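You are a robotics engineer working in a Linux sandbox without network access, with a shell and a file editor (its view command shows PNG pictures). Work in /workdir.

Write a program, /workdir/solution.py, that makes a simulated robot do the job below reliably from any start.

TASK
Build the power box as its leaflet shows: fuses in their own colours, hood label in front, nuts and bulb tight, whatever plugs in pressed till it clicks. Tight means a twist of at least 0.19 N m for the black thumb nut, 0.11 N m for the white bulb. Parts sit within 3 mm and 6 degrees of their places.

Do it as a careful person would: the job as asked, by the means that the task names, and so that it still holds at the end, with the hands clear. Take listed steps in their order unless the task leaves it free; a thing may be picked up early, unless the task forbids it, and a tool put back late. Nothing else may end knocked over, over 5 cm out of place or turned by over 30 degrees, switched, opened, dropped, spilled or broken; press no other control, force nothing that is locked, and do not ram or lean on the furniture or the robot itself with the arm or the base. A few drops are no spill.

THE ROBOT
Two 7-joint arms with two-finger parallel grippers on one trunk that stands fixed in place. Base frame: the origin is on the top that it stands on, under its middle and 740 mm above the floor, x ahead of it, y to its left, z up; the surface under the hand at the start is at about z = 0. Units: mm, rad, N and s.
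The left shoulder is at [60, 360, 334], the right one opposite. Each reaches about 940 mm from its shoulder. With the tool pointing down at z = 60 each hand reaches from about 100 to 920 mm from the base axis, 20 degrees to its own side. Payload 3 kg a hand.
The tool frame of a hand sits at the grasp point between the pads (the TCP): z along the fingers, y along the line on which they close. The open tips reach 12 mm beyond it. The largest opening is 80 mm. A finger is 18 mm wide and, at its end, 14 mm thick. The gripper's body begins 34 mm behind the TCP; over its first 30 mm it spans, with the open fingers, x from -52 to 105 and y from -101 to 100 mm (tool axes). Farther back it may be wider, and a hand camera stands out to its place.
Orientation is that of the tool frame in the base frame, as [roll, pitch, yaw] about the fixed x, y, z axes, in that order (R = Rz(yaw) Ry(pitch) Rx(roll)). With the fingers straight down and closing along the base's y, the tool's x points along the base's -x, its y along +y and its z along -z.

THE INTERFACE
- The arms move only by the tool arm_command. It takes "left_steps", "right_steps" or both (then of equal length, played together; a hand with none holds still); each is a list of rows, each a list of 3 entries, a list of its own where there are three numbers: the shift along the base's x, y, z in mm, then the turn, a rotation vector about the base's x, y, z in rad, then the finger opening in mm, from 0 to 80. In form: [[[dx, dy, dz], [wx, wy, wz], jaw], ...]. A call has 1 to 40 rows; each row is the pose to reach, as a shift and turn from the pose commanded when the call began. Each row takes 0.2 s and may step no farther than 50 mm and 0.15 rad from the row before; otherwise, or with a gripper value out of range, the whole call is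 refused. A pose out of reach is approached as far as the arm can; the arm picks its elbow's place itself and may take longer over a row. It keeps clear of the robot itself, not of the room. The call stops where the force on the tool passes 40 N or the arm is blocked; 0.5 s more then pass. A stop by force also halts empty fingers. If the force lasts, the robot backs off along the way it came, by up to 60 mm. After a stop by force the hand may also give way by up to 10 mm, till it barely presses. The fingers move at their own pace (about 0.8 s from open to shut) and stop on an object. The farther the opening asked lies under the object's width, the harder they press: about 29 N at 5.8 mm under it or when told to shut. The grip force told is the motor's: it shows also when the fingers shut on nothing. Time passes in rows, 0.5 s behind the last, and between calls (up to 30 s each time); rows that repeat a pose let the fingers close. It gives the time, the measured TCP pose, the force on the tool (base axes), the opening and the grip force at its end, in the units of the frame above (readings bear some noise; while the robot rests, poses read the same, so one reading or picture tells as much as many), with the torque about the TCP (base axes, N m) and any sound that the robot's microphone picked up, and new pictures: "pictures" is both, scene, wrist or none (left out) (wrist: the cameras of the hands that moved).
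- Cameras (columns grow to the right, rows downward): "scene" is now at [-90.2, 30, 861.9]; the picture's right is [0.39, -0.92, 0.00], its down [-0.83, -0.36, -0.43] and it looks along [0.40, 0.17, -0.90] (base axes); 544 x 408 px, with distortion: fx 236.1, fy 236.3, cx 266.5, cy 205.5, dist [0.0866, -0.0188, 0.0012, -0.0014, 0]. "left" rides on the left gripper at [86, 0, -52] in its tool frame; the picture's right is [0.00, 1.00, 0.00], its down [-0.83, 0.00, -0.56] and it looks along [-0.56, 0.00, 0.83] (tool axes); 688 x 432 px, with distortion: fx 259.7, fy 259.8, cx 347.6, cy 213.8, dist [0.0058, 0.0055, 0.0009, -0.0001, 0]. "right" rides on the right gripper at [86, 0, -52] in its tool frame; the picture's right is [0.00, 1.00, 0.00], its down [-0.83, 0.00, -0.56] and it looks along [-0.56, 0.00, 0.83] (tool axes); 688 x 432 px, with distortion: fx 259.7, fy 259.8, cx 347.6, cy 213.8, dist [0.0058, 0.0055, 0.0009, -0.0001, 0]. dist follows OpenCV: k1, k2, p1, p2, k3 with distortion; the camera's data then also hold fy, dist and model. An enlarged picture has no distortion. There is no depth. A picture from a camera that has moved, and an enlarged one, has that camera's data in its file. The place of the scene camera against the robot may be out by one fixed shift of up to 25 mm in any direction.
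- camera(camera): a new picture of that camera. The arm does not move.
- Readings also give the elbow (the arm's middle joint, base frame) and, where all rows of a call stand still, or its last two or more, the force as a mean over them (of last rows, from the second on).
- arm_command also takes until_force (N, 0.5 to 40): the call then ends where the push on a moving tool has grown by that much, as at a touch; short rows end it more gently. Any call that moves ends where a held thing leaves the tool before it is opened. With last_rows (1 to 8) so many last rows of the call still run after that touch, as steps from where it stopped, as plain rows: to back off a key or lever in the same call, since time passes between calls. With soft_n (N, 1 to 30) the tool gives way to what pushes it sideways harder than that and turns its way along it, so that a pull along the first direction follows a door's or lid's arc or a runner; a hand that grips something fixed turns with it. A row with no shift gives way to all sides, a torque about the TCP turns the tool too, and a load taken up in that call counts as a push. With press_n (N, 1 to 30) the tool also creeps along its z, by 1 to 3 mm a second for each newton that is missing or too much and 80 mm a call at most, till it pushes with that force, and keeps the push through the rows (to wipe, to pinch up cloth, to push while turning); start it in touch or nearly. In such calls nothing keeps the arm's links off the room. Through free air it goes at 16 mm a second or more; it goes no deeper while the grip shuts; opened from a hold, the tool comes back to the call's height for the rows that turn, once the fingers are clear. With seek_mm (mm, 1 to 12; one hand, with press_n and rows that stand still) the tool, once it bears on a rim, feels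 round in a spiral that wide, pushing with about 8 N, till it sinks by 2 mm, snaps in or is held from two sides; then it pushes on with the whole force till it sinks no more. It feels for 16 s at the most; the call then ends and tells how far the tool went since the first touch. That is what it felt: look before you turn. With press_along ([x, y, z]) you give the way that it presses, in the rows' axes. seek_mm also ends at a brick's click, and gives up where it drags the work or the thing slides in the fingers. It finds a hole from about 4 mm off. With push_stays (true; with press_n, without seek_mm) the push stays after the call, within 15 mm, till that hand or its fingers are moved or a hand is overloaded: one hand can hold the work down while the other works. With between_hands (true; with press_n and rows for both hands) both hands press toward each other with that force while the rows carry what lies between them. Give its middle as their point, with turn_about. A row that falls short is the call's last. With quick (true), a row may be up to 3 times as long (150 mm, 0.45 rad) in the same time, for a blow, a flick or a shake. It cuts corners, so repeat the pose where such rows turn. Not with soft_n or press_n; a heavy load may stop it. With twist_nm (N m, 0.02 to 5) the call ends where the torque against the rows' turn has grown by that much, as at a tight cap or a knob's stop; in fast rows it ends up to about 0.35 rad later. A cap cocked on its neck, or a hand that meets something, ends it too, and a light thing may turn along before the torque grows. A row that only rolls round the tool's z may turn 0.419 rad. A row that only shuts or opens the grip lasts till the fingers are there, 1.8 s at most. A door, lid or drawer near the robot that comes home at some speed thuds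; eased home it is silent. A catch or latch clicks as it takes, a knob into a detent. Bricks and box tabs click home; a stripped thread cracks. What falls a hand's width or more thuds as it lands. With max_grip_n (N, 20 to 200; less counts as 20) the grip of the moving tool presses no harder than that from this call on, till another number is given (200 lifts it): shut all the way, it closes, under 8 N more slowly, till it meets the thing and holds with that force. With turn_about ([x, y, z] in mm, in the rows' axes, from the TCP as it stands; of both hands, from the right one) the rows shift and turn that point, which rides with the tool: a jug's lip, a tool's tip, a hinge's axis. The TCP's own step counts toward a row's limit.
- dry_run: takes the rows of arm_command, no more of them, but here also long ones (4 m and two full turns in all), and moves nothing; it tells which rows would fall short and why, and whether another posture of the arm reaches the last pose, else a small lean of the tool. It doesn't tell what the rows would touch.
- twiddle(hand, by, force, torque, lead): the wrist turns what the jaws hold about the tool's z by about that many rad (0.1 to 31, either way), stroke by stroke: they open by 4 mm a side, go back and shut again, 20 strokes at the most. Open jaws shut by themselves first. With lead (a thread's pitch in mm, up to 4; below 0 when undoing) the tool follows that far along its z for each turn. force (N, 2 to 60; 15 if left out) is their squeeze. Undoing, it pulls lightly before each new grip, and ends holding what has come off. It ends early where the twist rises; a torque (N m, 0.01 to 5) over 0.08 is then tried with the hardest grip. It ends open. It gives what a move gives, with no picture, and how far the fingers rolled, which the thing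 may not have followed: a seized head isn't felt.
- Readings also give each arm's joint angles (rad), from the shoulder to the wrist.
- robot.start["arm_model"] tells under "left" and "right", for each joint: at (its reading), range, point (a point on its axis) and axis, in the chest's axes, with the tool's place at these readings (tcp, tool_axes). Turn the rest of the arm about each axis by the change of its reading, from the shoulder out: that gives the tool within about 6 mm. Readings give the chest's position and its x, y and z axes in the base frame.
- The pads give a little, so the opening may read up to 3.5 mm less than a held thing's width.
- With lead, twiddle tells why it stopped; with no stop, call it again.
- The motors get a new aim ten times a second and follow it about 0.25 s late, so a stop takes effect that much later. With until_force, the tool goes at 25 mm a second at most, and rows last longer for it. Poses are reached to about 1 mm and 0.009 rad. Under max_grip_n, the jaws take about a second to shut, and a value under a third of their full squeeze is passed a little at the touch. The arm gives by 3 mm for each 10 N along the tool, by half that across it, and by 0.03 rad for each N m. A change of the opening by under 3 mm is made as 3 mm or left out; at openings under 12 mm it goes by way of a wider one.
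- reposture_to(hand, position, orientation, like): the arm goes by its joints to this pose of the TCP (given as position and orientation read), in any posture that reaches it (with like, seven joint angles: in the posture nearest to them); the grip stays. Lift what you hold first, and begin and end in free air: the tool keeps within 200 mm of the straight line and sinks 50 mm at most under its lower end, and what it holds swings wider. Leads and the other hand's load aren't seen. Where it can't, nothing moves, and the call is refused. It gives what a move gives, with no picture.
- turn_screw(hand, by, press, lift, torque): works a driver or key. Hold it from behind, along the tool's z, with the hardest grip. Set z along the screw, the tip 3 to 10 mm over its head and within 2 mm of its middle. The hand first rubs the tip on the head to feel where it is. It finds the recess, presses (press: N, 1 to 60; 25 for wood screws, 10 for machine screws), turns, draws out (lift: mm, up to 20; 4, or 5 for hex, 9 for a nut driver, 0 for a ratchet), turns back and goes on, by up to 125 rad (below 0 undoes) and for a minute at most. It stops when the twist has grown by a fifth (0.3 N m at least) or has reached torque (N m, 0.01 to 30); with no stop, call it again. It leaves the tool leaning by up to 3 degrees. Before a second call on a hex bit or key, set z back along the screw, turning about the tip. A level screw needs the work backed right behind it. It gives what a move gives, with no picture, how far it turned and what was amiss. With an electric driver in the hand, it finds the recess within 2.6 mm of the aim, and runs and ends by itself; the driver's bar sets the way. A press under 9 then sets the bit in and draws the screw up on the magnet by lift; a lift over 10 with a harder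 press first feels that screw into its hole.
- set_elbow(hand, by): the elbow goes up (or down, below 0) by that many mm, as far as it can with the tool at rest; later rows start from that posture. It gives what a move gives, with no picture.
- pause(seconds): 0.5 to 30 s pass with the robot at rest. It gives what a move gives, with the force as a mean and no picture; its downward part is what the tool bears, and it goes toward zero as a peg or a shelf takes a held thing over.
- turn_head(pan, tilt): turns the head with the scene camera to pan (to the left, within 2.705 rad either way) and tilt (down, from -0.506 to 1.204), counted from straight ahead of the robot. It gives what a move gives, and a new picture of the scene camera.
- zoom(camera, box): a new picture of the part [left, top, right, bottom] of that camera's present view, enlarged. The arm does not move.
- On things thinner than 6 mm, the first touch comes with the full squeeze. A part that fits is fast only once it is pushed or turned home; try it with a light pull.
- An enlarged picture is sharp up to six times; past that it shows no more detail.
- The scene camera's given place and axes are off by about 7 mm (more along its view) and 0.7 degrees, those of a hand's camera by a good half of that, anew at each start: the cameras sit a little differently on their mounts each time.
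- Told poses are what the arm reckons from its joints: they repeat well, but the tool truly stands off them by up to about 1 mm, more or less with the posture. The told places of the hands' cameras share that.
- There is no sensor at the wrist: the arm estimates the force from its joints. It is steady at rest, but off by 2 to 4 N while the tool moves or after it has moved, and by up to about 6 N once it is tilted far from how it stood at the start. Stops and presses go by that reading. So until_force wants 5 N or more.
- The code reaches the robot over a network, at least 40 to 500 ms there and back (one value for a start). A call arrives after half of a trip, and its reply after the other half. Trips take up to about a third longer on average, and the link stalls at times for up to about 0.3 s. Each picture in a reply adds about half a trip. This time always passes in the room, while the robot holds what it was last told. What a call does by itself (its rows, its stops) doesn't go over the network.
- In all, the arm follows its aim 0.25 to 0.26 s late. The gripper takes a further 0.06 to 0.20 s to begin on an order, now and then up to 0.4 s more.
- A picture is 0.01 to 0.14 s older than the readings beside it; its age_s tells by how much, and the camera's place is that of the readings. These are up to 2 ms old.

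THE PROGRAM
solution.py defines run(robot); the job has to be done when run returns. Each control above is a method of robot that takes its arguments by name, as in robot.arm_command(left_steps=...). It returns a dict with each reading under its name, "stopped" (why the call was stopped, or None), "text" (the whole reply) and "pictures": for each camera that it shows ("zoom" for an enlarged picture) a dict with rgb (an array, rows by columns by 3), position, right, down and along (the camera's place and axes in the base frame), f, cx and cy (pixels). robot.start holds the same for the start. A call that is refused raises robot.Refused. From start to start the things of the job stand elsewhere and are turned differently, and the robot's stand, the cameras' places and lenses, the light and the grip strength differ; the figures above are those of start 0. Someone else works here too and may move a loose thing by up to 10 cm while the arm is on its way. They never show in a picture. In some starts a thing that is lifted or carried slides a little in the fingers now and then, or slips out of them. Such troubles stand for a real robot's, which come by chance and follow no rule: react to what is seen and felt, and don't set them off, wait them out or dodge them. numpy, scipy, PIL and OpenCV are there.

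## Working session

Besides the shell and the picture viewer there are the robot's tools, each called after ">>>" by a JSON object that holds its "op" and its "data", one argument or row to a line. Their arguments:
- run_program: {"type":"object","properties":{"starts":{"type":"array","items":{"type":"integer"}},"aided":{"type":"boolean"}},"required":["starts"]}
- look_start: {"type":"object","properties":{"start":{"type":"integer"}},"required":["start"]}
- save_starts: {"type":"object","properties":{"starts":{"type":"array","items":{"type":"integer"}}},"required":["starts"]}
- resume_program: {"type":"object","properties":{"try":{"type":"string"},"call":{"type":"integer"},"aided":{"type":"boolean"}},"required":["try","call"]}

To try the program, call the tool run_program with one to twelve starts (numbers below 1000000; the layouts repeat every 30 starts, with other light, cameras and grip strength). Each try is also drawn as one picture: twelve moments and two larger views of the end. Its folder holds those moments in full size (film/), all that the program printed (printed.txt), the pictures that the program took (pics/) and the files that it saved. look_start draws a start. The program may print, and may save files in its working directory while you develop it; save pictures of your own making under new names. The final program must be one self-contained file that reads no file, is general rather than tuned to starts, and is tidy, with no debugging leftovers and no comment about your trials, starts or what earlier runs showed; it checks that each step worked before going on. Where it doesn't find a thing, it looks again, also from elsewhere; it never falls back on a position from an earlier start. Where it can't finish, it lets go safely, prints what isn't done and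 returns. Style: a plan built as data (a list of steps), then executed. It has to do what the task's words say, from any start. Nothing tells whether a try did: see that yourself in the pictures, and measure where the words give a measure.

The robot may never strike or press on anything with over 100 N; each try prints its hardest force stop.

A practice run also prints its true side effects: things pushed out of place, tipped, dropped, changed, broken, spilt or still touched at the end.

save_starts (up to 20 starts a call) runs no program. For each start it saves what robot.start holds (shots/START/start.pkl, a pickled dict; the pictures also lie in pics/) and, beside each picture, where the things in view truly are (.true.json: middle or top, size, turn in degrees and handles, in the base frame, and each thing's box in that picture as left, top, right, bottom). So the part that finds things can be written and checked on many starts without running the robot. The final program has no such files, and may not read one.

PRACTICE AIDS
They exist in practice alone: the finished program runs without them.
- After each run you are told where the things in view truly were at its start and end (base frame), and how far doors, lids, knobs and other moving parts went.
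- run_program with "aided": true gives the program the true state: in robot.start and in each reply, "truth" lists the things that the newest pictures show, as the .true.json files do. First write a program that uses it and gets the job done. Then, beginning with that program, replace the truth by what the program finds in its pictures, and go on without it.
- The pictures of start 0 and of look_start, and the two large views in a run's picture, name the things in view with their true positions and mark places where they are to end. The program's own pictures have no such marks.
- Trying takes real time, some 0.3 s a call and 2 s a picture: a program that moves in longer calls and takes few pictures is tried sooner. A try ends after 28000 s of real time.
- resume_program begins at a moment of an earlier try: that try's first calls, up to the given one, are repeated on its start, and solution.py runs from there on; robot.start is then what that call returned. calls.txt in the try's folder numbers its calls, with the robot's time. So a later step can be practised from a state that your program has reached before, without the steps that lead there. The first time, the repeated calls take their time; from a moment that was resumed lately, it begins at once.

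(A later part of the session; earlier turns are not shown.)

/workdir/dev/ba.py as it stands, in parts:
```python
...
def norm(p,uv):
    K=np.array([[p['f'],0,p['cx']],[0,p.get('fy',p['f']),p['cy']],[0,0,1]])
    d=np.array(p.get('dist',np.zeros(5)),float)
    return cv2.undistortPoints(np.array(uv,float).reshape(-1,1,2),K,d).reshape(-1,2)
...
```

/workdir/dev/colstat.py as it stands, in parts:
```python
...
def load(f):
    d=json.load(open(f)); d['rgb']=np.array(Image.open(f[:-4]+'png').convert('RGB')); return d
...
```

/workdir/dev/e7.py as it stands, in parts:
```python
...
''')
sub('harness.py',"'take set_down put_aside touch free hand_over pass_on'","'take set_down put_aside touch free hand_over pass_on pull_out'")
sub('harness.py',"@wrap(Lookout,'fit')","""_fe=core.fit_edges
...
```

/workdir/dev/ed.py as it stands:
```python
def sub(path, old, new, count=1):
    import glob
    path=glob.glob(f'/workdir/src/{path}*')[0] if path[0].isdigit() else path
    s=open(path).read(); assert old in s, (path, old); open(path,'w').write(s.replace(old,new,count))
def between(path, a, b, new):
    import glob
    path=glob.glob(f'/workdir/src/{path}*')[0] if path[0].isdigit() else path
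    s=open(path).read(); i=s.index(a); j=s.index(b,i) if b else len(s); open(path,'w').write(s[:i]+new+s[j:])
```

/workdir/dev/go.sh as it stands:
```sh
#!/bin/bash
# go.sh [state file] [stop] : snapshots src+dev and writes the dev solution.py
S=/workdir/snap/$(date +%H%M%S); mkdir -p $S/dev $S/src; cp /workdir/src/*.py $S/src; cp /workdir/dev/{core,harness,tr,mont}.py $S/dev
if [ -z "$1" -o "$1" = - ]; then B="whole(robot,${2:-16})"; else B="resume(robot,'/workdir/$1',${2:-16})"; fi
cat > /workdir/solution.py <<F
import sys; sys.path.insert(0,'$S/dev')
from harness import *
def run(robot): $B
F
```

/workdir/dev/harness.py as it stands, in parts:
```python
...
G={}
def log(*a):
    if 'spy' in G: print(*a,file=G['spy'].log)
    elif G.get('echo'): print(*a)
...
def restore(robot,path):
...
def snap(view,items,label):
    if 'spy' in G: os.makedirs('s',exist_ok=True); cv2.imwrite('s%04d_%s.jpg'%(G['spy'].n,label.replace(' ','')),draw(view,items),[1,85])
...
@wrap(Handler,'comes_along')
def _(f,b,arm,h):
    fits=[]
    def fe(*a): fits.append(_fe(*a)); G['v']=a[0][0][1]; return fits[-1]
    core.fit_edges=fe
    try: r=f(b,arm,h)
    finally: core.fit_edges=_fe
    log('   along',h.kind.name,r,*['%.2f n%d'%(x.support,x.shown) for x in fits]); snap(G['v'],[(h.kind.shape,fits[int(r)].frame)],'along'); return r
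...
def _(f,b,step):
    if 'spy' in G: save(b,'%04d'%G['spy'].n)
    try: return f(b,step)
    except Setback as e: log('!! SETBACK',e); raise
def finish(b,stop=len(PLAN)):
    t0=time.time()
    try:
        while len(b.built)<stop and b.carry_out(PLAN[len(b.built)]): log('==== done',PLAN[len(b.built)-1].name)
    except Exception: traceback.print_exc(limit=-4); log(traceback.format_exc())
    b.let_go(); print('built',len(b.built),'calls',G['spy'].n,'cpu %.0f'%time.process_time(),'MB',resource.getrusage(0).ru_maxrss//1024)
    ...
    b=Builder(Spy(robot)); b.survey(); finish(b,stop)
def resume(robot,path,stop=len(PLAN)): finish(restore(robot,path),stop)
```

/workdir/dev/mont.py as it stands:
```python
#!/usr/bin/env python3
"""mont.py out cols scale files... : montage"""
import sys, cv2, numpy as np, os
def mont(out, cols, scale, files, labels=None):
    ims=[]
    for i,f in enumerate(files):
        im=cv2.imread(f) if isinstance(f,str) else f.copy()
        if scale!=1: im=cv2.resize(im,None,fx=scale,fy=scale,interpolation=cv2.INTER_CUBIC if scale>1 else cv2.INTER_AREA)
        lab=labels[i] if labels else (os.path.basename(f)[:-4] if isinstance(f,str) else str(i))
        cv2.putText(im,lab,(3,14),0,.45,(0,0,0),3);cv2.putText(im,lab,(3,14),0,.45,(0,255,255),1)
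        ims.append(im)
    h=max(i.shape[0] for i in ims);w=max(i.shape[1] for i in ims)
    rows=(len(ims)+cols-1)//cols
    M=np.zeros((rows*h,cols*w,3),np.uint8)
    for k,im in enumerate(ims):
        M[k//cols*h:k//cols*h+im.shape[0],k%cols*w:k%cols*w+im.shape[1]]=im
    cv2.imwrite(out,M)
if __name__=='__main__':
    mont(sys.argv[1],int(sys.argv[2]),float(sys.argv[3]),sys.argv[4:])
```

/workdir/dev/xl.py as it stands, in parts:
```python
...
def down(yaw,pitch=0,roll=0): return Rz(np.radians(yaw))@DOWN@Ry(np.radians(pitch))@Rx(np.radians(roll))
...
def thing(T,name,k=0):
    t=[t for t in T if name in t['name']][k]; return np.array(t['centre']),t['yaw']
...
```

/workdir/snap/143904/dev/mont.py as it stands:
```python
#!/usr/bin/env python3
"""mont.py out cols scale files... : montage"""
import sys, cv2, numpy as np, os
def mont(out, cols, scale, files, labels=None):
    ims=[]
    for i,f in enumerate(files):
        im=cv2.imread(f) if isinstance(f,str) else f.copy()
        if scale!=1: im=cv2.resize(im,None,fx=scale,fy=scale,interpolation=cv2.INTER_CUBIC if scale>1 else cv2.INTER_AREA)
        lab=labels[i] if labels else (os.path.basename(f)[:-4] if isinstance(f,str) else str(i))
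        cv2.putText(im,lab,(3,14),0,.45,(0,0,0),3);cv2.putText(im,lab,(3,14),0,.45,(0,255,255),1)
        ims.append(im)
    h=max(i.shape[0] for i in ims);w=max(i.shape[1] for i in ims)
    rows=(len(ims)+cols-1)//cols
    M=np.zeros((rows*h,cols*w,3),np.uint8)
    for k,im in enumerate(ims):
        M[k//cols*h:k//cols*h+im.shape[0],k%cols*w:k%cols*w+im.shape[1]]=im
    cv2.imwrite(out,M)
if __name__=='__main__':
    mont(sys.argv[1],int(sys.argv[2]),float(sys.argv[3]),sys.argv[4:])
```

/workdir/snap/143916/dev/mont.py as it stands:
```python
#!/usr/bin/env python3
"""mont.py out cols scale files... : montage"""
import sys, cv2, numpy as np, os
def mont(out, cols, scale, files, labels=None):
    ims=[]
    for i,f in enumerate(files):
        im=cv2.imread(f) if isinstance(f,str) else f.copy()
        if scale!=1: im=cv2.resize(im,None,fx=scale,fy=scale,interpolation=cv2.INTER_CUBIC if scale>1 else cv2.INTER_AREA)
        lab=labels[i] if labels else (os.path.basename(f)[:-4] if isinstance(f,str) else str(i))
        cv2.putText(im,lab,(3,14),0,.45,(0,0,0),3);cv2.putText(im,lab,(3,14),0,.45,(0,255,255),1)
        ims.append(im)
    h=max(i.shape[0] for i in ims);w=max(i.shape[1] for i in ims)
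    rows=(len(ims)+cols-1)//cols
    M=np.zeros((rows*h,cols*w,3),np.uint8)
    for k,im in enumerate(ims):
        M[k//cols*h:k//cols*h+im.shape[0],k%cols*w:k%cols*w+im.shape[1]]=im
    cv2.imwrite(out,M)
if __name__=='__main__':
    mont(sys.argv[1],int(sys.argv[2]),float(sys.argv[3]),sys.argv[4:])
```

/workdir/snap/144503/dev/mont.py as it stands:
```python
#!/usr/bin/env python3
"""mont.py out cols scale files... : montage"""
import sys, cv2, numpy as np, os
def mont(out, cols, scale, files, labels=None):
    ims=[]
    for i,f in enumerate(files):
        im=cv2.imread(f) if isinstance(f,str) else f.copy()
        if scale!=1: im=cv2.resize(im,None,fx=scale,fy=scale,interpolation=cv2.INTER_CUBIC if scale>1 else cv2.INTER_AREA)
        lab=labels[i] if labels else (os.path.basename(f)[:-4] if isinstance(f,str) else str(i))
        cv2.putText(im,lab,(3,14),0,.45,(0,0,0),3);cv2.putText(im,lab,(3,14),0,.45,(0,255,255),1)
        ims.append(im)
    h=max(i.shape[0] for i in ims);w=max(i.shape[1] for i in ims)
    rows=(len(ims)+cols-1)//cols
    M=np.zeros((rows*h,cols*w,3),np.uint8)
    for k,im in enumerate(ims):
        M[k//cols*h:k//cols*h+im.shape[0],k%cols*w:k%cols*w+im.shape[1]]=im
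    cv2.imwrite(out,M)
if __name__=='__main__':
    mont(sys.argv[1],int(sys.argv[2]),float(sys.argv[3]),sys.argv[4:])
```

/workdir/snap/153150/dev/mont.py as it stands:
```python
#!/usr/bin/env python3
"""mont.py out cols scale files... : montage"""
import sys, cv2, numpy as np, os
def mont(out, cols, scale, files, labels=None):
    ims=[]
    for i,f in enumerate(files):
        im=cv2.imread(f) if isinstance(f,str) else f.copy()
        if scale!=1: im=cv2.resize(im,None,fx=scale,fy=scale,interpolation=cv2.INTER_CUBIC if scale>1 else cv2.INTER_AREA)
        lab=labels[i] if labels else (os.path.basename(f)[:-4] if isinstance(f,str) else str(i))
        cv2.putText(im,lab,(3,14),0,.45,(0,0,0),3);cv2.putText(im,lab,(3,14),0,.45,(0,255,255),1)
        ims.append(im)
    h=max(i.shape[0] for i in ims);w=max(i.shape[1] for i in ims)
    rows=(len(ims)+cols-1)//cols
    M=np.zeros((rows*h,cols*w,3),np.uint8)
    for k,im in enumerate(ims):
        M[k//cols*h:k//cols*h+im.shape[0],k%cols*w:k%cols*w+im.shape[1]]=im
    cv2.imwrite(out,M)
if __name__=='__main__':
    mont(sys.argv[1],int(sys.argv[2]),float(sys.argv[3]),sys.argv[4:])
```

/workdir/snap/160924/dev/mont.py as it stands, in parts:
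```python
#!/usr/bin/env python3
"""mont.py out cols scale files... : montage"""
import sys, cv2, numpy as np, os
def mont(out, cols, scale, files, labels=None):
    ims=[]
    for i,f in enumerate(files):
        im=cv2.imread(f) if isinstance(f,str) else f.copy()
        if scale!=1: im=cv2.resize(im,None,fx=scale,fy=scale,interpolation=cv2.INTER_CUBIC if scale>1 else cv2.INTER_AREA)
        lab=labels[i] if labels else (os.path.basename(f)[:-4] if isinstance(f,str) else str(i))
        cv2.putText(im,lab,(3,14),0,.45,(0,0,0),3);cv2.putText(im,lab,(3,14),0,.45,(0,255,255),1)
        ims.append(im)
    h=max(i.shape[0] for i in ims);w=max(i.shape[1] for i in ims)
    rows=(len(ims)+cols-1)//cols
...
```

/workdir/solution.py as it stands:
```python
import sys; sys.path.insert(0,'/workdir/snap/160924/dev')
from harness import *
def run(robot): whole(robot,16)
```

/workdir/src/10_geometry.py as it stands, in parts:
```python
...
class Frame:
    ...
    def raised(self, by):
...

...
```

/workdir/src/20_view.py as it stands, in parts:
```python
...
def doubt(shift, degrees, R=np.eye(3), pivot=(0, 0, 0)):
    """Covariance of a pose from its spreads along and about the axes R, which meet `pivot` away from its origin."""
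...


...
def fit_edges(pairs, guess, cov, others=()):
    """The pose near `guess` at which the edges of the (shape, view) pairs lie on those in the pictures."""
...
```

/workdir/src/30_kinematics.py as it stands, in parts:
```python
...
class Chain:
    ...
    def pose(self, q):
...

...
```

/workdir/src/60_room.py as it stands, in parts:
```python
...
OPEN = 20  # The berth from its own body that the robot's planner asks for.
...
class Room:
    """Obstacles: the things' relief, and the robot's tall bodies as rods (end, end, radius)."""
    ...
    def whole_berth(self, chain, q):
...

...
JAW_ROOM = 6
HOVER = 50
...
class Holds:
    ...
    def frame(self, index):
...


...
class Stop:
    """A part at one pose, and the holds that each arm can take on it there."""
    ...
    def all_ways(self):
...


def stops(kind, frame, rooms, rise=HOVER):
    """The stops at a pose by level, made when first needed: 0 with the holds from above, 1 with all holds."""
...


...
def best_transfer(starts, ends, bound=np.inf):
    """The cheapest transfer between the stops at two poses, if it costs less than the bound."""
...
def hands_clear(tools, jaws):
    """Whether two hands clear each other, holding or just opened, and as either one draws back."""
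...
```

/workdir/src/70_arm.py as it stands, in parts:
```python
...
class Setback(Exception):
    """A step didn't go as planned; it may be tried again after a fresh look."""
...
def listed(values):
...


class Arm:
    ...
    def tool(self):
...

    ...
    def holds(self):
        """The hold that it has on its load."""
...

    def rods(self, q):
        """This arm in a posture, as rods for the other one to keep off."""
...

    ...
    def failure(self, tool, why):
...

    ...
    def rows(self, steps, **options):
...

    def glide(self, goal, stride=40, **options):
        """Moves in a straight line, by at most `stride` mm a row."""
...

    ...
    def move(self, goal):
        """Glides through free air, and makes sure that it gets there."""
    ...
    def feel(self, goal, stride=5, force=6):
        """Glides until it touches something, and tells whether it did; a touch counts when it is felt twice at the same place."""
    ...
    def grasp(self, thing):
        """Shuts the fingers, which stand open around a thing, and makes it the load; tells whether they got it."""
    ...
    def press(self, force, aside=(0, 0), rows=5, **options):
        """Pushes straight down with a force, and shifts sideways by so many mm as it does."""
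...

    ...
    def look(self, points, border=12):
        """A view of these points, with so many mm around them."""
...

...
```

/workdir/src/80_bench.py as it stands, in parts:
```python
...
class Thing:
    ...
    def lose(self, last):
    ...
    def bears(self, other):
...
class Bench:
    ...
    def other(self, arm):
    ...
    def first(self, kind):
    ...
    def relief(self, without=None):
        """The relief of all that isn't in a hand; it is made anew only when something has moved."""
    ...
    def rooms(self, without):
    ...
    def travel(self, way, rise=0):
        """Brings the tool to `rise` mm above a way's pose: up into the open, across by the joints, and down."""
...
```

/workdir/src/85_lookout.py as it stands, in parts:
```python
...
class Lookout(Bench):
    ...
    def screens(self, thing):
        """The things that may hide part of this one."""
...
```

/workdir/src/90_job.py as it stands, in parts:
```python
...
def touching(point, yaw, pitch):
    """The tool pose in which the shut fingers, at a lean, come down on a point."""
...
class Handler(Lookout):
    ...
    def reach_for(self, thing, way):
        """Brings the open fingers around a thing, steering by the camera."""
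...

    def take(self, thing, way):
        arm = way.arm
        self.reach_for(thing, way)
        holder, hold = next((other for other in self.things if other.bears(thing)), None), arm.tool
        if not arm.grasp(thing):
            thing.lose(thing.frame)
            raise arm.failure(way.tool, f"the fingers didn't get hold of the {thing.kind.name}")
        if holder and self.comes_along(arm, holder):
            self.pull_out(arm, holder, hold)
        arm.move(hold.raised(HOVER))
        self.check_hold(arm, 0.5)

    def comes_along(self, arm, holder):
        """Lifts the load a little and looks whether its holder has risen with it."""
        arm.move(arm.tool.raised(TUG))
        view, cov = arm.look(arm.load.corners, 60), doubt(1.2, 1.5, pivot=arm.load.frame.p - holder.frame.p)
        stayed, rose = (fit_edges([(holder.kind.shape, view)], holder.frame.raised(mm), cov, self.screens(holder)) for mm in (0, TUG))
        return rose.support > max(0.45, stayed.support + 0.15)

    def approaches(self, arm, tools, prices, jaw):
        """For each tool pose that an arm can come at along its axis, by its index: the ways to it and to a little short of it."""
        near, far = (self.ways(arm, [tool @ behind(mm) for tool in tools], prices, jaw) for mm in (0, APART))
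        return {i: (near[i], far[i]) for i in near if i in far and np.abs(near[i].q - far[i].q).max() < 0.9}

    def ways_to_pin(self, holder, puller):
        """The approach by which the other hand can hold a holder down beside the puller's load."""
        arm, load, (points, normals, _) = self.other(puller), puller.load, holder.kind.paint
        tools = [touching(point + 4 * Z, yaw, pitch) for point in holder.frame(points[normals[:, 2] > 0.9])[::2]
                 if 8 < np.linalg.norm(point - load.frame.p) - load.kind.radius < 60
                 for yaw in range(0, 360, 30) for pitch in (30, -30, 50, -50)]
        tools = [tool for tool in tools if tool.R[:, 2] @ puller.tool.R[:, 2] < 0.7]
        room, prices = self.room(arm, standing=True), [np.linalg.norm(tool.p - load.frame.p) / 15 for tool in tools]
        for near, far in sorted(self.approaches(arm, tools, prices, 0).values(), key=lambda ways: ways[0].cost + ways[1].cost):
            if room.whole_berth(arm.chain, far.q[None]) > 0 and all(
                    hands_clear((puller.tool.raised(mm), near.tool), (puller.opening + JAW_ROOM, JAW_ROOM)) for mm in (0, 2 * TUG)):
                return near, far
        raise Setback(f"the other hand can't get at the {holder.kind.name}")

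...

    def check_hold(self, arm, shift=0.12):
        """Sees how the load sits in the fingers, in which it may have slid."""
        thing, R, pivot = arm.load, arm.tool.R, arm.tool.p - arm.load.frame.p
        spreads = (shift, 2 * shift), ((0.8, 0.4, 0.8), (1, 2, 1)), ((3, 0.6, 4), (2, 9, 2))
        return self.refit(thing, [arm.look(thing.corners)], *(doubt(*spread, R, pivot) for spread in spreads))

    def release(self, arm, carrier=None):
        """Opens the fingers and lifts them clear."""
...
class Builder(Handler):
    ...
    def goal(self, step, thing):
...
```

```bash
cd /workdir/dev; sed -n '/^    def ways(self, arm, families)/,/^def best_transfer/p' ../src/60_room.py; cat > e8.py <<'E'
from ed import *
between('90','    def take(self','    def comes_along',
'''    def seize(self, thing, way):
        """Takes hold of a thing; returns the tool's pose."""
        self.reach_for(thing, way)
        if not way.arm.grasp(thing):
            thing.lose(thing.frame)
            raise way.arm.failure(way.tool, f"the fingers didn't get hold of the {thing.kind.name}")
        return way.arm.tool

    def take(self, thing, way):
        arm, holder = way.arm, next((other for other in self.things if other.bears(thing)), None)
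        hold = self.seize(thing, way)
        if holder and self.comes_along(arm, holder):
            arm.move(hold)
            self.release(arm)
            self.pull_out(thing, holder)
            raise Setback(f"the {thing.kind.name} was stuck in the {holder.kind.name}")
        arm.move(hold.raised(HOVER))
        self.check_hold(arm, 0.5)

''')
between('90','    def ways_to_pin','    def check_hold',
'''    def ways_to_pull(self, thing, holder):
        """A way to take a thing, and the approach by which the other hand can hold its holder down meanwhile."""
        points, normals, _ = holder.kind.paint
        tools = [touching(point + 4 * Z, yaw, pitch) for point in holder.frame(points[normals[:, 2] > 0.9])[::2]
                 if np.linalg.norm(point - thing.frame.p) < thing.kind.radius + 50
                 for yaw in range(0, 360, 30) for pitch in (30, -30, 50, -50)]
        prices = [np.linalg.norm(tool.p - thing.frame.p) / 15 for tool in tools]
        pins = {self.other(arm): self.approaches(arm, tools, prices, 0).values() for arm in self.arms}
        options = [(way, near, far) for way in Stop(thing.kind.holds[1], thing.frame, self.rooms(thing)).all_ways()
                   for near, far in pins[way.arm] if way.tool.R[:, 2] @ near.tool.R[:, 2] < 0.5]
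        for way, near, far in sorted(options, key=lambda ways: sum(way.cost for way in ways))[:3000]:
            if Room(self.relief(), way.arm.rods(way.q)).whole_berth(far.arm.chain, far.q[None]) > OPEN and all(
                    hands_clear((way.tool.raised(mm), near.tool), (way.jaw, 2 * JAW_ROOM)) for mm in (0, 2 * TUG)):
                return way, near, far
        raise Setback(f"there is no room to hold the {holder.kind.name} down")

    def pull_out(self, thing, holder):
        """Draws a thing that is stuck out of its holder, which the other hand holds down."""
        way, near, far = self.ways_to_pull(thing, holder)
        puller, pin, hold, stuck = way.arm, far.arm, self.seize(thing, way), True
        try:
            self.travel(far)
            try:
                pin.move(near.tool)
                pin.feel(near.tool.raised(-10), 3)
                pin.press(30, push_stays=True)
                stopped = puller.glide(hold.raised(2 * TUG), 2)
            finally:
                pin.glide(near.tool)
                pin.move(far.tool)
            stuck = stopped or self.comes_along(puller, holder, 3 * TUG)
        finally:
            if stuck and puller.load:
                puller.failures.append(hold)
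                puller.feel(hold)
                self.release(puller)

''')
between('90','    def comes_along','    def approaches',
'''    def comes_along(self, arm, holder, rise=TUG):
        """Lifts the load a little, which brings it to this rise, and looks whether its holder has risen with it."""
        arm.move(arm.tool.raised(TUG))
        view, cov = arm.look(arm.load.corners, 60), doubt(1.2, 1.5, pivot=arm.load.frame.p - holder.frame.p)
        stayed, rose = (fit_edges([(holder.kind.shape, view)], holder.frame.raised(mm), cov, self.screens(holder)) for mm in (0, rise))
        return rose.support > max(0.45, stayed.support + 0.15)

''')
sub('harness.py','def _(f,b,arm,h):','def _(f,b,arm,h,*a):')
sub('harness.py','r=f(b,arm,h)','r=f(b,arm,h,*a)')
E
python e8.py; cat > t10.py <<'E'
from harness import *
b=restore(None,'/workdir/runs/042_start143/state_0278.pkl'); t=b.first(BLUE_FUSE)
t0=time.process_time(); ws=b.ways_to_pull(t,b.first(RACK)); print(time.process_time()-t0)
for w in ws: print(w.arm.side,w.tool.p.round(),np.round(w.tool.R[:,2],2),np.round(w.tool.R[:,0],2),'%.1f'%w.cost,w.jaw)
E
python t10.py
```

```text
    def ways(self, arm, families):
        """For each of these families the ways in which the arm can take one of its holds."""
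        solved, new = self.solved[arm], [f for f in families if f not in self.solved[arm]]
        costs = np.where(np.isin(self.holds.family, new), self.costs[arm], np.inf)
        solved.update({f: [] for f in new})
        for i, way in ways_to(arm, self.rooms[arm], self.places, self.axes, self.holds.jaw, costs, self.rise).items():
            solved[self.holds.family[i]].append(way)
        return [solved[f] for f in families]

    def all_ways(self):
        return [way for arm in self.rooms for ways in self.ways(arm, range(len(self.holds.price))) for way in ways]


def stops(kind, frame, rooms, rise=HOVER):
    """The stops at a pose by level, made when first needed: 0 with the holds from above, 1 with all holds."""
    return cache(lambda level: Stop(kind.holds[level], frame, rooms, rise))


@dataclass
class Transfer:
    cost: float = np.inf
    take: Way = None
    leave: Way = None


def best_transfer(starts, ends, bound=np.inf):
4.015588576
left [ 456. -165.   37.] [ 0.62 -0.04 -0.78] [-0.78  0.02 -0.62] 3.5 15
right [ 506. -156.   37.] [-0.5   0.   -0.87] [ 0.87 -0.   -0.5 ] 4.7 0
right [ 581. -156.  167.] [-0.5   0.   -0.87] [ 0.87 -0.   -0.5 ] 4.7 0
```

```bash
cd /workdir; dev/go.sh runs/042_start143/state_0278.pkl 8; cat solution.py
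```

```text
import sys; sys.path.insert(0,'/workdir/snap/165117/dev')
from harness import *
def run(robot): resume(robot,'/workdir/runs/042_start143/state_0278.pkl',8)
```

>>> {"op": "resume_program", "data": {
  "try": "runs/042_start143",
  "call": 278
}}

```text
start 143: the program ran to its end; ended at 836 s after 541 calls; force stops 9, the hardest at 64 N; side effects: bb holder tipped; bb fuse blue is still touched; picture: runs/043_start143/film.png
truly, at the start (base frame, mm): power box chassis middle [290.0, 148.0, 51.0], turned -94.0 degrees; large blue cell middle [269.0, -367.0, 34.0], turned 175.0 degrees; large blue cell middle [377.0, -47.0, 34.0], turned -63.0 degrees; large blue cell middle [352.0, -339.0, 34.0], turned -116.0 degrees; large blue cell middle [151.0, -246.0, 34.0], turned 133.0 degrees; large blue cell middle [175.0, -67.0, 34.0], turned 56.0 degrees; large blue cell middle [492.0, -336.0, 34.0], turned 168.0 degrees; contact plate middle [478.0, 266.0, 9.0], turned -97.0 degrees; red fuse middle [447.0, 53.0, 15.0], turned 42.0 degrees; blue fuse middle [460.0, -162.0, 26.0], turned 177.0 degrees; yellow relay middle [156.0, -177.0, 20.0], turned -18.0 degrees; charger board middle [477.0, -199.0, 34.0], turned -93.0 degrees; black thumb nut middle [414.0, 135.0, 8.0], turned -114.0 degrees; black thumb nut middle [412.0, 74.0, 8.0], turned 72.0 degrees; orange hood middle [291.0, 569.0, 68.0], turned -62.0 degrees; red isolator plug middle [475.0, -250.0, 27.0], turned -93.0 degrees
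truly, at the end (base frame, mm): power box chassis middle [178.0, 228.0, 51.0], turned -102.0 degrees; large blue cell middle [153.0, 233.0, 48.0], turned 79.0 degrees; large blue cell middle [169.0, 312.0, 48.0], turned -68.0 degrees; large blue cell middle [161.0, 272.0, 48.0], turned 133.0 degrees; large blue cell middle [204.0, 222.0, 48.0], turned 158.0 degrees; large blue cell middle [219.0, 302.0, 48.0], turned 0.0 degrees; large blue cell middle [212.0, 262.0, 48.0], turned -116.0 degrees; contact plate middle [477.0, 266.0, 9.0], turned -97.0 degrees; red fuse middle [121.0, 160.0, 35.0], turned -102.0 degrees; blue fuse middle [197.0, 75.0, 121.0], turned 40.0 degrees; yellow relay middle [156.0, -177.0, 20.0], turned -18.0 degrees; charger board middle [54.0, 220.0, 5.0], turned 70.0 degrees; orange hood middle [287.0, 579.0, 68.0], turned -61.0 degrees; white bulb middle [289.0, -480.0, 19.0], turned -51.0 degrees; wooden fuse holder middle [223.0, 60.0, 101.0], turned 114.0 degrees; wooden bulb holder middle [305.0, -271.0, 11.0], turned -91.0 degrees
isn't where it was
blue fuse into the blue holder: the chassis isn't where it was
blue fuse into the blue holder: the chassis isn't where it was
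blue fuse into the blue holder: the chassis isn't where it was
blue fuse into the blue holder: the chassis isn't where it was
blue fuse into the blue holder: the chassis isn't where it was
blue fuse into the blue holder: the chassis isn't where it was
blue fuse into the blue holder: the chassis isn't where it was
blue fuse into the blue holder: the chassis isn't where it was
blue fuse into the blue holder: something is in the way of the blue fuse
blue fuse into the blue holder: something is in the way of the blue fuse
blue fuse into the blue holder: something is in the way of the blue fuse
blue fuse into the blue holder: something is in the way of the blue fuse
blue fuse into the blue holder: something is in the way of the blue fuse
blue fuse into the blue holder: the arm didn't get where it was sent
blue fuse into the blue holder: the arm didn't get where it was sent
blue fuse into the blue holder: something is in the way of the blue fuse
blue fuse into the blue holder: something is in the way of the blue fuse
blue fuse into the blue holder: something is in the way of the blue fuse
blue fuse into the blue holder: something is in the way of the blue fuse
blue fuse into the blue holder: something is in the way of the blue fuse
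blue fuse into the blue holder: something is in the way of the blue fuse
blue fuse into the blue holder: something is in the way of the blue fuse
blue fuse into the blue holder: something is in the way of the blue fuse
blue fuse into the blue holder: something is in the way of the blue fuse
blue fuse into the blue holder: something is in the way of the blue fuse
blue fuse into the blue holder: something is in the way of the blue fuse
blue fuse into the blue holder: something is in the way of the blue fuse
blue fuse into the blue holder: the arm didn't get where it was sent
blue fuse into the blue holder: the arm didn't get where it was sent
blue fuse into the blue holder: the arm didn't get where it was sent
blue fuse into the blue holder: the arm didn't get where it was sent
blue fuse into the blue holder: something is in the way of the blue fuse
blue fuse into the blue holder: the arm didn't get where it was sent
letting go: the arm didn't get where it was sent
letting go: the arm didn't get where it was sent
letting go: the arm didn't get where it was sent
built 7 calls 819 cpu 101 MB 409
```

```bash
cd /workdir; head -42 runs/043_start143/log.txt | tail -30 | cut -c1-200; ls runs/043_start143/*along*; rm -f dev/v/a.png; python dev/mont.py dev/v/a.png 2 0.9 runs/043_start143/*along*
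```

```text
   fit reach_for blue fuse 0.84 n433 [-0.2  0.   0.2  0.1 -0.1  0.1] 
287 arm_co l 1x(0.4 0.2 0.0 r0.2 j15) -> t 344.8 454.7 -160.9 59.4 F -0.3 -1.0 1.2 w 15.4 0.1 Tz 0.04
288 arm_co l 1x(-0.4 -0.6 0.2 r0.3 j15) -> t 345.6 453.8 -161.1 59.4 F -0.3 -0.5 1.3 w 15.4 0.1 Tz 0.01
289 arm_co l 3x(0.5 -0.4 -21.8 r0.4 j15) until_force=8 -> t 347.1 455.0 -161.8 37.5 F 0.0 -1.6 2.3 w 15.4 0.1 Tz 0.21
290 arm_co l 1x(-0.7 0.3 0.1 r0.2 j15) -> t 347.9 454.0 -162.0 37.6 F -1.1 -1.6 2.2 w 15.4 0.1 Tz 0.17
291 arm_co l 1x(0.3 0.5 0.0 r0.4 j15) -> t 348.8 454.0 -161.5 38.1 F 0.2 -1.4 0.4 w 15.4 0.0 Tz 0.08
292 arm_co l 1x(0.0 0.0 0.0 r0.0 j0) -> t 349.8 454.0 -161.4 38.4 F 0.1 -1.1 0.2 w 8.4 42.8 Tz 0.04
293 arm_co l 1x(0.0 0.0 10.0 r0.0 j0) -> t 350.7 453.6 -161.3 47.6 F -0.2 -0.6 -3.5 w 8.4 43.2 Tz 0.01
   along rack False 0.49 n281 0.62 n300
295 arm_co l 2x(0.4 -0.1 40.8 r0.2 j0) -> t 352.0 454.4 -160.9 88.8 F 0.0 -1.0 -1.9 w 8.4 43.1 Tz 0.14
   fit check_hold blue fuse 0.84 0.83 0.81 n209 [ 0.1  0.4  0.2  0.2  0.5 -0.2] 
== state 0296 call 296
-- deliver  blue fuse [ 459.4 -160.7   58.9] [-3.6  0.8  0.1] cpu 2
297 repost l  -> t 354.6 325.7 62.2 145.3 F -0.2 0.4 -2.8 w 8.4 42.7 Tz 0.09 q 0.944 0.183 0.058 2.358 -0.419 1.185 -0.356
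298 arm_co l 1x(0.7 -0.2 0.4 r0.5 j0) -> t 355.4 326.9 62.0 146.0 F -0.5 -0.6 -2.1 w 8.4 43.2 Tz 0.06
   fit check_hold blue fuse 0.52 0.89 0.81 n209 [ 0.2  0.9 -1.2 -3.   0.2  0. ] 
   fit check_host chassis 0.05 0.09 n1251 [0. 0. 0. 0. 0. 0.] FAILED
!! SETBACK the chassis isn't where it was
== state 0300 call 300
-- find_again  chassis [289.6 148.    0.2] [-93.9  -0.1  -0.1] cpu 3
-- relocate chassis [289.6 148.    0.2] [-93.9  -0.1  -0.1] cpu 3
301 repost l  -> t 357.9 322.1 116.6 342.4 F -1.8 0.0 -3.9 w 8.4 42.9 Tz 0.08 q 0.691 -0.192 0.063 2.224 -0.007 1.707 -0.033
302 arm_co l 1x(0.1 -0.5 0.2 r0.2 j0) -> t 358.7 322.2 116.1 342.7 F -1.3 0.0 -3.8 w 8.4 43.4 Tz 0.15
   search chassis 0.01 s0.12 bonus 0.08 [206.2 236.4  -0.1] [-124.     0.2   -0.3] 
307 repost l  -> t 362.3 322.9 223.7 355.3 F -1.5 -0.7 -4.3 w 8.4 43.1 Tz 0.02 q 0.412 -0.51 0.024 2.471 0.061 1.62 -0.405
308 arm_co l 1x(-0.0 -0.5 0.1 r0.2 j0) -> t 363.1 323.2 222.4 355.4 F -0.6 -0.4 -3.4 w 8.4 43.3 Tz 0.02
   search chassis 0.08 s0.15 bonus 0.08 [188.7 186.3   1.4] [-119.9   -1.1    0.2] 
313 repost l  -> t 367.6 466.1 290.4 504.3 F -0.6 0.1 -4.5 w 8.4 42.7 Tz 0.09 q 0.202 -0.045 -0.075 1.648 0.084 2.133 0.15
314 arm_co l 1x(-0.5 -0.0 -0.4 r0.3 j0) -> t 368.4 465.3 289.9 503.7 F -0.2 0.1 -4.8 w 8.4 43.2 Tz 0.09
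   search chassis 0.63 s0.68 bonus 0.08 [207.3 184.7   0.5] [-108.8   -0.    -0.3] 
runs/043_start143/s0294_along.jpg
```

View /workdir/dev/v/a.png

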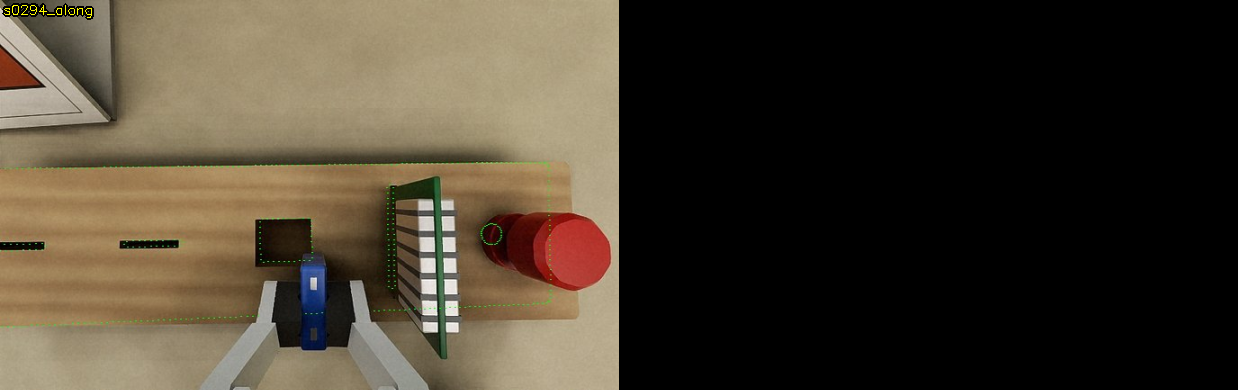

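```bash
cd /workdir/dev; python - <<'E'
from ed import *
between('90','        view, cov = arm.look(arm.load.corners, 60)','    def approaches',
'''        view, pivot = arm.look(arm.load.corners, 60), arm.load.frame.p - holder.frame.p
        stayed, rose = (fit_edges([(holder.kind.shape, view)], holder.frame.raised(mm), doubt(*spread, pivot=pivot), self.screens(holder))
                        for mm, spread in ((0, (1, (0.3, 0.3, 1))), (rise, (1, (2, 2, 1)))))
        return rose.support > max(0.4, stayed.support + 0.08)

''')
sub('harness.py',"    except Setback as e: log('!! SETBACK',e); raise","""    except Setback as e:
        log('!! SETBACK',e); G['sb']=G.get('sb',0)+1
        if G['sb']>G.get('maxsb',25): raise RuntimeError('too many setbacks')
        raise""")
sub('harness.py',"def resume(robot,path,stop=len(PLAN)): finish(restore(robot,path),stop)","def resume(robot,path,stop=len(PLAN)): G['maxsb']=4; finish(restore(robot,path),stop)")
E
cd ..; dev/go.sh runs/042_start143/state_0278.pkl 8
```

```text
(no output)
```

>>> {"op": "resume_program", "data": {
  "try": "runs/042_start143",
  "call": 278
}}

```text
start 143: the program ran to its end; ended at 528 s after 139 calls; force stops 0; side effects: none; picture: runs/044_start143/film.png
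truly, at the start (base frame, mm): power box chassis middle [290.0, 148.0, 51.0], turned -94.0 degrees; large blue cell middle [269.0, -367.0, 34.0], turned 175.0 degrees; large blue cell middle [377.0, -47.0, 34.0], turned -63.0 degrees; large blue cell middle [352.0, -339.0, 34.0], turned -116.0 degrees; large blue cell middle [151.0, -246.0, 34.0], turned 133.0 degrees; large blue cell middle [175.0, -67.0, 34.0], turned 56.0 degrees; large blue cell middle [492.0, -336.0, 34.0], turned 168.0 degrees; contact plate middle [478.0, 266.0, 9.0], turned -97.0 degrees; red fuse middle [447.0, 53.0, 15.0], turned 42.0 degrees; blue fuse middle [460.0, -162.0, 26.0], turned 177.0 degrees; yellow relay middle [156.0, -177.0, 20.0], turned -18.0 degrees; charger board middle [477.0, -199.0, 34.0], turned -93.0 degrees; black thumb nut middle [414.0, 135.0, 8.0], turned -114.0 degrees; black thumb nut middle [412.0, 74.0, 8.0], turned 72.0 degrees; orange hood middle [291.0, 569.0, 68.0], turned -62.0 degrees; red isolator plug middle [475.0, -250.0, 27.0], turned -93.0 degrees
truly, at the end (base frame, mm): power box chassis middle [290.0, 148.0, 51.0], turned -94.0 degrees; large blue cell middle [264.0, 150.0, 48.0], turned 88.0 degrees; large blue cell middle [269.0, 229.0, 48.0], turned -60.0 degrees; large blue cell middle [267.0, 190.0, 48.0], turned 140.0 degrees; large blue cell middle [317.0, 147.0, 48.0], turned 147.0 degrees; large blue cell middle [321.0, 227.0, 48.0], turned 1.0 degrees; large blue cell middle [320.0, 186.0, 48.0], turned -117.0 degrees; contact plate middle [478.0, 266.0, 9.0], turned -97.0 degrees; red fuse middle [243.0, 73.0, 35.0], turned -94.0 degrees; blue fuse middle [458.0, -164.0, 26.0], turned 176.0 degrees; yellow relay middle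 [156.0, -177.0, 20.0], turned -18.0 degrees; charger board middle [475.0, -204.0, 34.0], turned -94.0 degrees; black thumb nut middle [414.0, 135.0, 8.0], turned -114.0 degrees; black thumb nut middle [412.0, 74.0, 8.0], turned 72.0 degrees; orange hood middle [291.0, 569.0, 68.0], turned -62.0 degrees; red isolator plug middle [472.0, -252.0, 27.0], turned -82.0 degrees
blue fuse into the blue holder: the blue fuse was stuck in the rack
blue fuse into the blue holder: the blue fuse lies otherwise than was thought
blue fuse into the blue holder: the blue fuse was stuck in the rack
blue fuse into the blue holder: the blue fuse lies otherwise than was thought
Traceback (most recent call last):
  File "/workdir/snap/171046/dev/../src/90_job.py", line 28, in reach_for
    views = [] if thing.carrier else [self.examine(arm, thing)]
                                      ~~~~~~~~~~~~^^^^^^^^^^^^
  File "/workdir/snap/171046/dev/harness.py", line 53, in <lambda>
    f=getattr(cls,name); setattr(cls,name,lambda *a,**k:g(f,*a,**k))
                                                        ~^^^^^^^^^^
  File "/workdir/snap/171046/dev/harness.py", line 91, in _
    return f(b,arm,t)
  File "/workdir/snap/171046/dev/../src/85_lookout.py", line 124, in examine
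    raise Setback(f"the {kind.name} lies otherwise than was thought")
core.Setback: the blue fuse lies otherwise than was thought

During handling of the above exception, another exception occurred:

Traceback (most recent call last):
  File "/workdir/snap/171046/dev/harness.py", line 108, in finish
    while len(b.built)<stop and b.carry_out(PLAN[len(b.built)]): log('==== done',PLAN[len(b.built)-1].name)
                                ~~~~~~~~~~~^^^^^^^^^^^^^^^^^^^^
  File "/workdir/snap/171046/dev/../src/90_job.py", line 343, in carry_out
    if self.advance(step):
       ~~~~~~~~~~~~^^^^^^
  File "/workdir/snap/171046/dev/harness.py", line 53, in <lambda>
    f=getattr(cls,name); setattr(cls,name,lambda *a,**k:g(f,*a,**k))
                                                        ~^^^^^^^^^^
  File "/workdir/snap/171046/dev/harness.py", line 103, in _
    if G['sb']>G.get('maxsb',25): raise RuntimeError('too many setbacks')
                                  ^^^^^^^^^^^^^^^^^^^^^^^^^^^^^^^^^^^^^^^
RuntimeError: too many setbacks
built 7 calls 417 cpu 22 MB 306
```

```bash
cd /workdir; sed -n 18,75p runs/044_start143/log.txt | cut -c1-170
```

```text
291 arm_co l 1x(0.0 0.0 0.0 r0.0 j0) -> t 349.0 453.9 -162.0 37.7 F -1.5 -0.8 1.5 w 8.4 42.8 Tz 0.01
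292 arm_co l 1x(0.0 0.0 10.0 r0.0 j0) -> t 350.0 453.7 -161.8 47.8 F -2.0 -0.1 -3.1 w 8.4 42.7 Tz -0.16
   along rack True 0.44 n283 0.65 n276
294 arm_co l 1x(0.2 -0.2 -10.1 r0.2 j0) -> t 351.1 453.9 -162.2 37.6 F -0.4 -0.1 -1.1 w 8.4 43.2 Tz 0.04
295 arm_co l 1x(0.0 0.0 0.0 r0.0 j15) -> t 352.1 453.9 -162.1 37.6 F -0.4 -0.2 1.7 w 14.3 0.0 Tz 0.05
296 arm_co l 1x(0.0 0.0 40.0 r0.0 j15) -> t 353.0 454.5 -162.2 77.4 F 0.5 -1.2 0.9 w 14.3 0.0 Tz 0.07
-- pull_out blue fuse [ 458.8 -162.5    7.8] [-3.2  0.6  0.1] rack [ 479.2 -138.8   -0.8] [-93.   -0.    0.3] cpu 2
297 arm_co l 2x(0.4 0.1 59.9 r0.0 j15) -> t 357.0 454.4 -161.1 137.0 F 0.6 -1.1 0.9 w 14.3 0.1 Tz 0.1
298 repost l  -> t 361.7 453.5 -162.8 147.6 F 1.6 0.5 0.4 w 14.3 0.0 Tz 0.07 q 1.609 0.588 -0.686 2.046 -0.625 0.311 1.59
299 arm_co l 1x(0.7 0.5 -30.4 r0.0 j15) -> t 362.5 455.6 -161.8 116.7 F 0.1 -0.1 -0.2 w 14.3 0.1 Tz 0.1
300 arm_co l 1x(-1.4 -0.5 -29.5 r0.1 j15) -> t 363.3 453.2 -162.7 87.6 F 0.5 0.3 1.8 w 14.3 0.0 Tz 0.02
   examine left 17
   fit check_neighbours rack 0.74 n332 [ 1.7 -1.   0.1 -0.1  0.1 -0.1] 
   fit check_neighbours charger board 0.73 n411 [ 5.4 -1.8 -0.5 -0.1  0.3 -1.9] 
   search blue fuse 0.61 s0.80 bonus 0.1 [ 461.1 -162.8    8.2] [-3.6  0.9 -0.2] [ 2.7 -0.3  0.2 -0.2  0.4 -0.4]
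302 arm_co l 1x(3.5 0.3 0.0 r0.6 j15) -> t 364.9 457.1 -161.6 87.4 F -0.5 0.2 2.0 w 14.3 0.1 Tz 0.07
303 arm_co l 1x(-0.4 -0.8 -27.8 r0.3 j15) -> t 365.7 456.4 -163.2 59.9 F 0.7 0.5 1.5 w 14.3 0.1 Tz -0.02
   fit reach_for blue fuse 0.80 n440 [-0.6  0.2  0.3  0.3 -0.4  0.3] 
305 arm_co l 1x(-0.4 0.9 0.0 r0.8 j15) -> t 366.7 456.5 -162.1 59.7 F 0.0 -0.8 0.8 w 14.3 0.0 Tz 0.09
306 arm_co l 1x(-0.5 -0.2 0.2 r0.4 j15) -> t 367.5 455.7 -162.4 59.8 F 0.9 0.2 1.1 w 14.3 0.1 Tz 0.08
307 arm_co l 3x(0.3 0.1 -21.9 r0.3 j15) until_force=8 -> t 369.0 455.6 -162.7 37.7 F -0.5 -0.1 0.6 w 14.3 0.1 Tz 0.01
308 arm_co l 1x(0.4 0.4 0.2 r0.2 j15) -> t 369.8 456.5 -161.2 37.6 F -0.4 0.0 0.4 w 14.3 0.0 Tz -0.05
309 arm_co l 1x(-0.5 -1.1 0.3 r0.5 j15) -> t 370.6 455.5 -162.5 38.7 F 0.1 0.5 1.3 w 14.3 0.1 Tz -0.02
310 arm_co l 1x(0.0 0.0 0.0 r0.0 j0) -> t 371.6 455.7 -162.4 38.6 F -0.2 0.5 1.6 w 8.4 42.5 Tz 0.01
311 arm_co r 1x(0.4 -0.0 29.8 r0.0 j38) -> t 372.7 -279.4 -824.1 420.5 F 0.4 -1.3 -1.2 w 37.2 0.1 Tz -0.06
312 repost r  -> t 374.5 20.4 -856.9 361.3 F -1.3 -1.3 -0.5 w 37.2 0.0 Tz 0.06 q -1.377 0.119 -0.459 1.848 0.424 1.674 -0.597
313 repost r  -> t 377.0 487.4 -672.4 352.6 F -0.3 0.3 -1.2 w 37.2 0.1 Tz 0.02 q -0.581 0.236 -0.171 1.681 0.281 1.717 -1.705
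314 repost r  -> t 380.0 580.8 -154.3 346.5 F -0.3 -0.7 0.4 w 37.2 0.1 Tz -0.08 q 0.248 0.36 0.079 1.51 0.14 1.77 -2.817
315 arm_co r 1x(0.0 0.0 0.0 r0.0 j0) -> t 382.0 580.2 -153.2 346.2 F -0.4 -1.2 -0.3 w 0.0 33.0 Tz -0.1
316 arm_co r 5x(0.6 -0.1 -149.6 r0.0 j0) -> t 383.6 581.8 -153.4 197.5 F -1.5 0.7 1.3 w 0.0 33.3 Tz 0.02
317 arm_co r 1x(-1.0 0.1 -30.9 r0.2 j0) -> t 384.4 580.6 -153.5 165.7 F -0.3 -0.9 0.4 w 0.0 32.6 Tz -0.08
318 arm_co r 4x(-74.8 0.2 -129.0 r0.3 j0) -> t 385.8 505.1 -152.8 36.7 F 0.8 0.2 1.1 w 0.0 32.6 Tz 0.05
319 arm_co r 4x(0.7 -0.5 -10.0 r0.4 j0) until_force=6 -> t 387.0 506.3 -152.5 35.1 F -1.2 -0.7 0.7 w 0.0 33.4 touch Tz 0.07
320 arm_co r 3x(-0.5 -0.8 -8.4 r0.4 j0) until_force=6 -> t 388.1 506.3 -152.7 35.2 F -1.0 0.9 0.8 w 0.0 32.8 touch Tz 0.1
321 arm_co r 5x(0.0 0.0 0.0 r0.0 j0) press_n=30 push_stays=1 -> t 389.7 506.9 -152.4 35.0 F -9.9 -2.9 28.7 w 0.0 32.3 Tz 0.03
322 arm_co l 11x(-0.6 0.0 20.1 r0.0 j0) -> t 392.6 459.1 -159.5 50.6 F 12.1 -2.3 -19.0 w 8.4 43.1 Tz -0.27
323 arm_co r 1x(-1.3 -3.0 0.6 r0.5 j0) -> t 393.4 505.9 -151.6 36.1 F -7.6 4.9 26.8 w 0.0 33.4 Tz 0.07
324 arm_co r 4x(74.9 -1.7 130.5 r0.4 j0) -> t 394.8 579.1 -157.5 157.0 F -0.4 -0.2 0.4 w 0.0 32.9 Tz -0.1
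325 arm_co r 1x(1.7 4.2 9.6 r0.5 j0) -> t 395.6 580.8 -153.3 166.9 F 1.4 1.3 0.1 w 0.0 32.6 Tz -0.03
326 arm_co l 1x(0.0 0.0 10.0 r0.0 j0) -> t 396.4 455.1 -162.0 68.4 F 0.0 -0.3 -3.6 w 8.4 43.0 Tz -0.03
   along rack True 0.40 n432 0.86 n168
328 arm_co l 6x(0.6 -0.4 -29.8 r0.3 j0) until_force=6 -> t 398.4 455.3 -162.7 50.8 F -1.2 -0.6 -2.2 w 8.4 43.4 touch Tz 0.03
329 arm_co l 3x(0.4 0.3 -12.2 r0.2 j0) until_force=6 -> t 399.5 455.9 -163.0 50.0 F 0.4 0.0 -1.7 w 8.4 42.5 touch Tz 0.04
330 arm_co l 1x(0.0 0.0 0.0 r0.0 j15) -> t 401.1 455.9 -163.0 49.9 F 0.2 -0.2 0.6 w 14.3 0.0 Tz 0.04
331 arm_co l 2x(0.0 0.0 40.0 r0.0 j15) -> t 402.1 454.6 -162.5 89.9 F 0.1 -0.6 -0.3 w 14.3 0.1 Tz -0.05
!! SETBACK the blue fuse was stuck in the rack
== state 0331 call 331
-- take blue fuse [ 460.9 -163.2   19.9] [-3.4  0.3  0.2] left cost 1.1 jaw 15 [ 459.  -163.2   50.7] [  -3.5  -14.7 -179.7] cpu 7
332 arm_co r 9x(0.2 0.3 270.2 r0.0 j0) -> t 405.2 581.0 -153.5 437.1 F 0.3 -0.6 -0.6 w 0.0 32.5 Tz -0.02
333 repost r  -> t 406.5 546.2 -235.2 412.7 F 0.5 2.0 -1.9 w 0.0 32.9 Tz 0.2 q 0.093 0.367 -0.061 1.44 0.503 2.192 -2.616
334 repost r  -> t 409.9 359.6 -803.9 410.0 F 1.9 1.1 -1.2 w 0.0 32.6 Tz 0.15 q -1.03 0.209 -0.054 1.567 0.255 1.803 -1.306
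335 repost r  -> t 413.2 -277.0 -824.6 451.6 F 0.3 0.0 0.3 w 0.0 32.5 Tz -0.09 q -1.977 0.04 -0.227 1.712 0.009 1.396 -0.002
336 arm_co r 1x(-1.0 0.1 -30.0 r0.0 j0) -> t 414.1 -278.4 -825.0 422.3 F -1.9 0.2 -0.9 w 0.0 32.7 Tz 0.04
337 arm_co r 1x(0.4 0.5 -30.7 r0.3 j0) -> t 414.9 -278.2 -823.8 391.1 F 0.1 0.3 0.3 w 0.0 32.7 Tz 0.02
338 arm_co l 1x(-0.2 -0.4 30.3 r0.0 j15) -> t 415.9 455.0 -162.9 120.0 F -0.3 -0.1 -1.4 w 14.3 0.0 Tz -0.08
339 repost l  -> t 421.4 458.9 -163.1 100.4 F 0.6 0.9 0.3 w 14.3 0.1 Tz -0.03 q 0.965 0.593 -0.03 1.901 -0.382 0.517 -1.934
340 arm_co l 1x(0.1 -0.1 0.3 r0.3 j15) -> t 422.2 458.9 -163.1 100.4 F 0.0 0.5 0.0 w 14.3 0.0 Tz -0.01
   examine left 17
```

```bash
cd /workdir; dev/go.sh runs/042_start143/state_0278.pkl 8; S=$(ls -d snap/* | tail -1); cat > solution.py <<E
import sys; sys.path.insert(0,'/workdir/$S/dev')
from harness import *
def run(robot):
    b=restore(robot,'/workdir/runs/042_start143/state_0278.pkl'); t=b.first(BLUE_FUSE); rack=b.first(RACK); step=PLAN[7]
    plan=best_transfer(stops(t.kind,t.frame,b.rooms(t)),b.goal(step,t)); arm=plan.take.arm
    b.seize(t,plan.take)
    corner=max((t.frame(np.array([s*14.5,0,12.])) for s in (1,-1)),key=lambda p:p[0]); axis=t.frame.R[:,1]*np.sign(t.frame.R[1,1])
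    def rep(l): print(l,arm.tool,arm.readings['left_contact_force'],arm.readings['left_wrist_torque'],arm.opening); snap(arm.look(t.corners,25),[(t.kind.shape,t.frame),(RACK.shape,rack.frame)],'x')
    rep('start'); arm.press(15); rep('pressed')
    for k in range(6):
        arm.rows([np.r_[0,0,0,axis*np.radians(2*(i+1))] for i in range(5)],press_n=15,press_along=[0,0,-1],turn_about=listed(corner-arm.tool.p)); rep(k)
    arm.move(arm.tool.raised(15)); rep('up')
E
```

```text
(no output)
```

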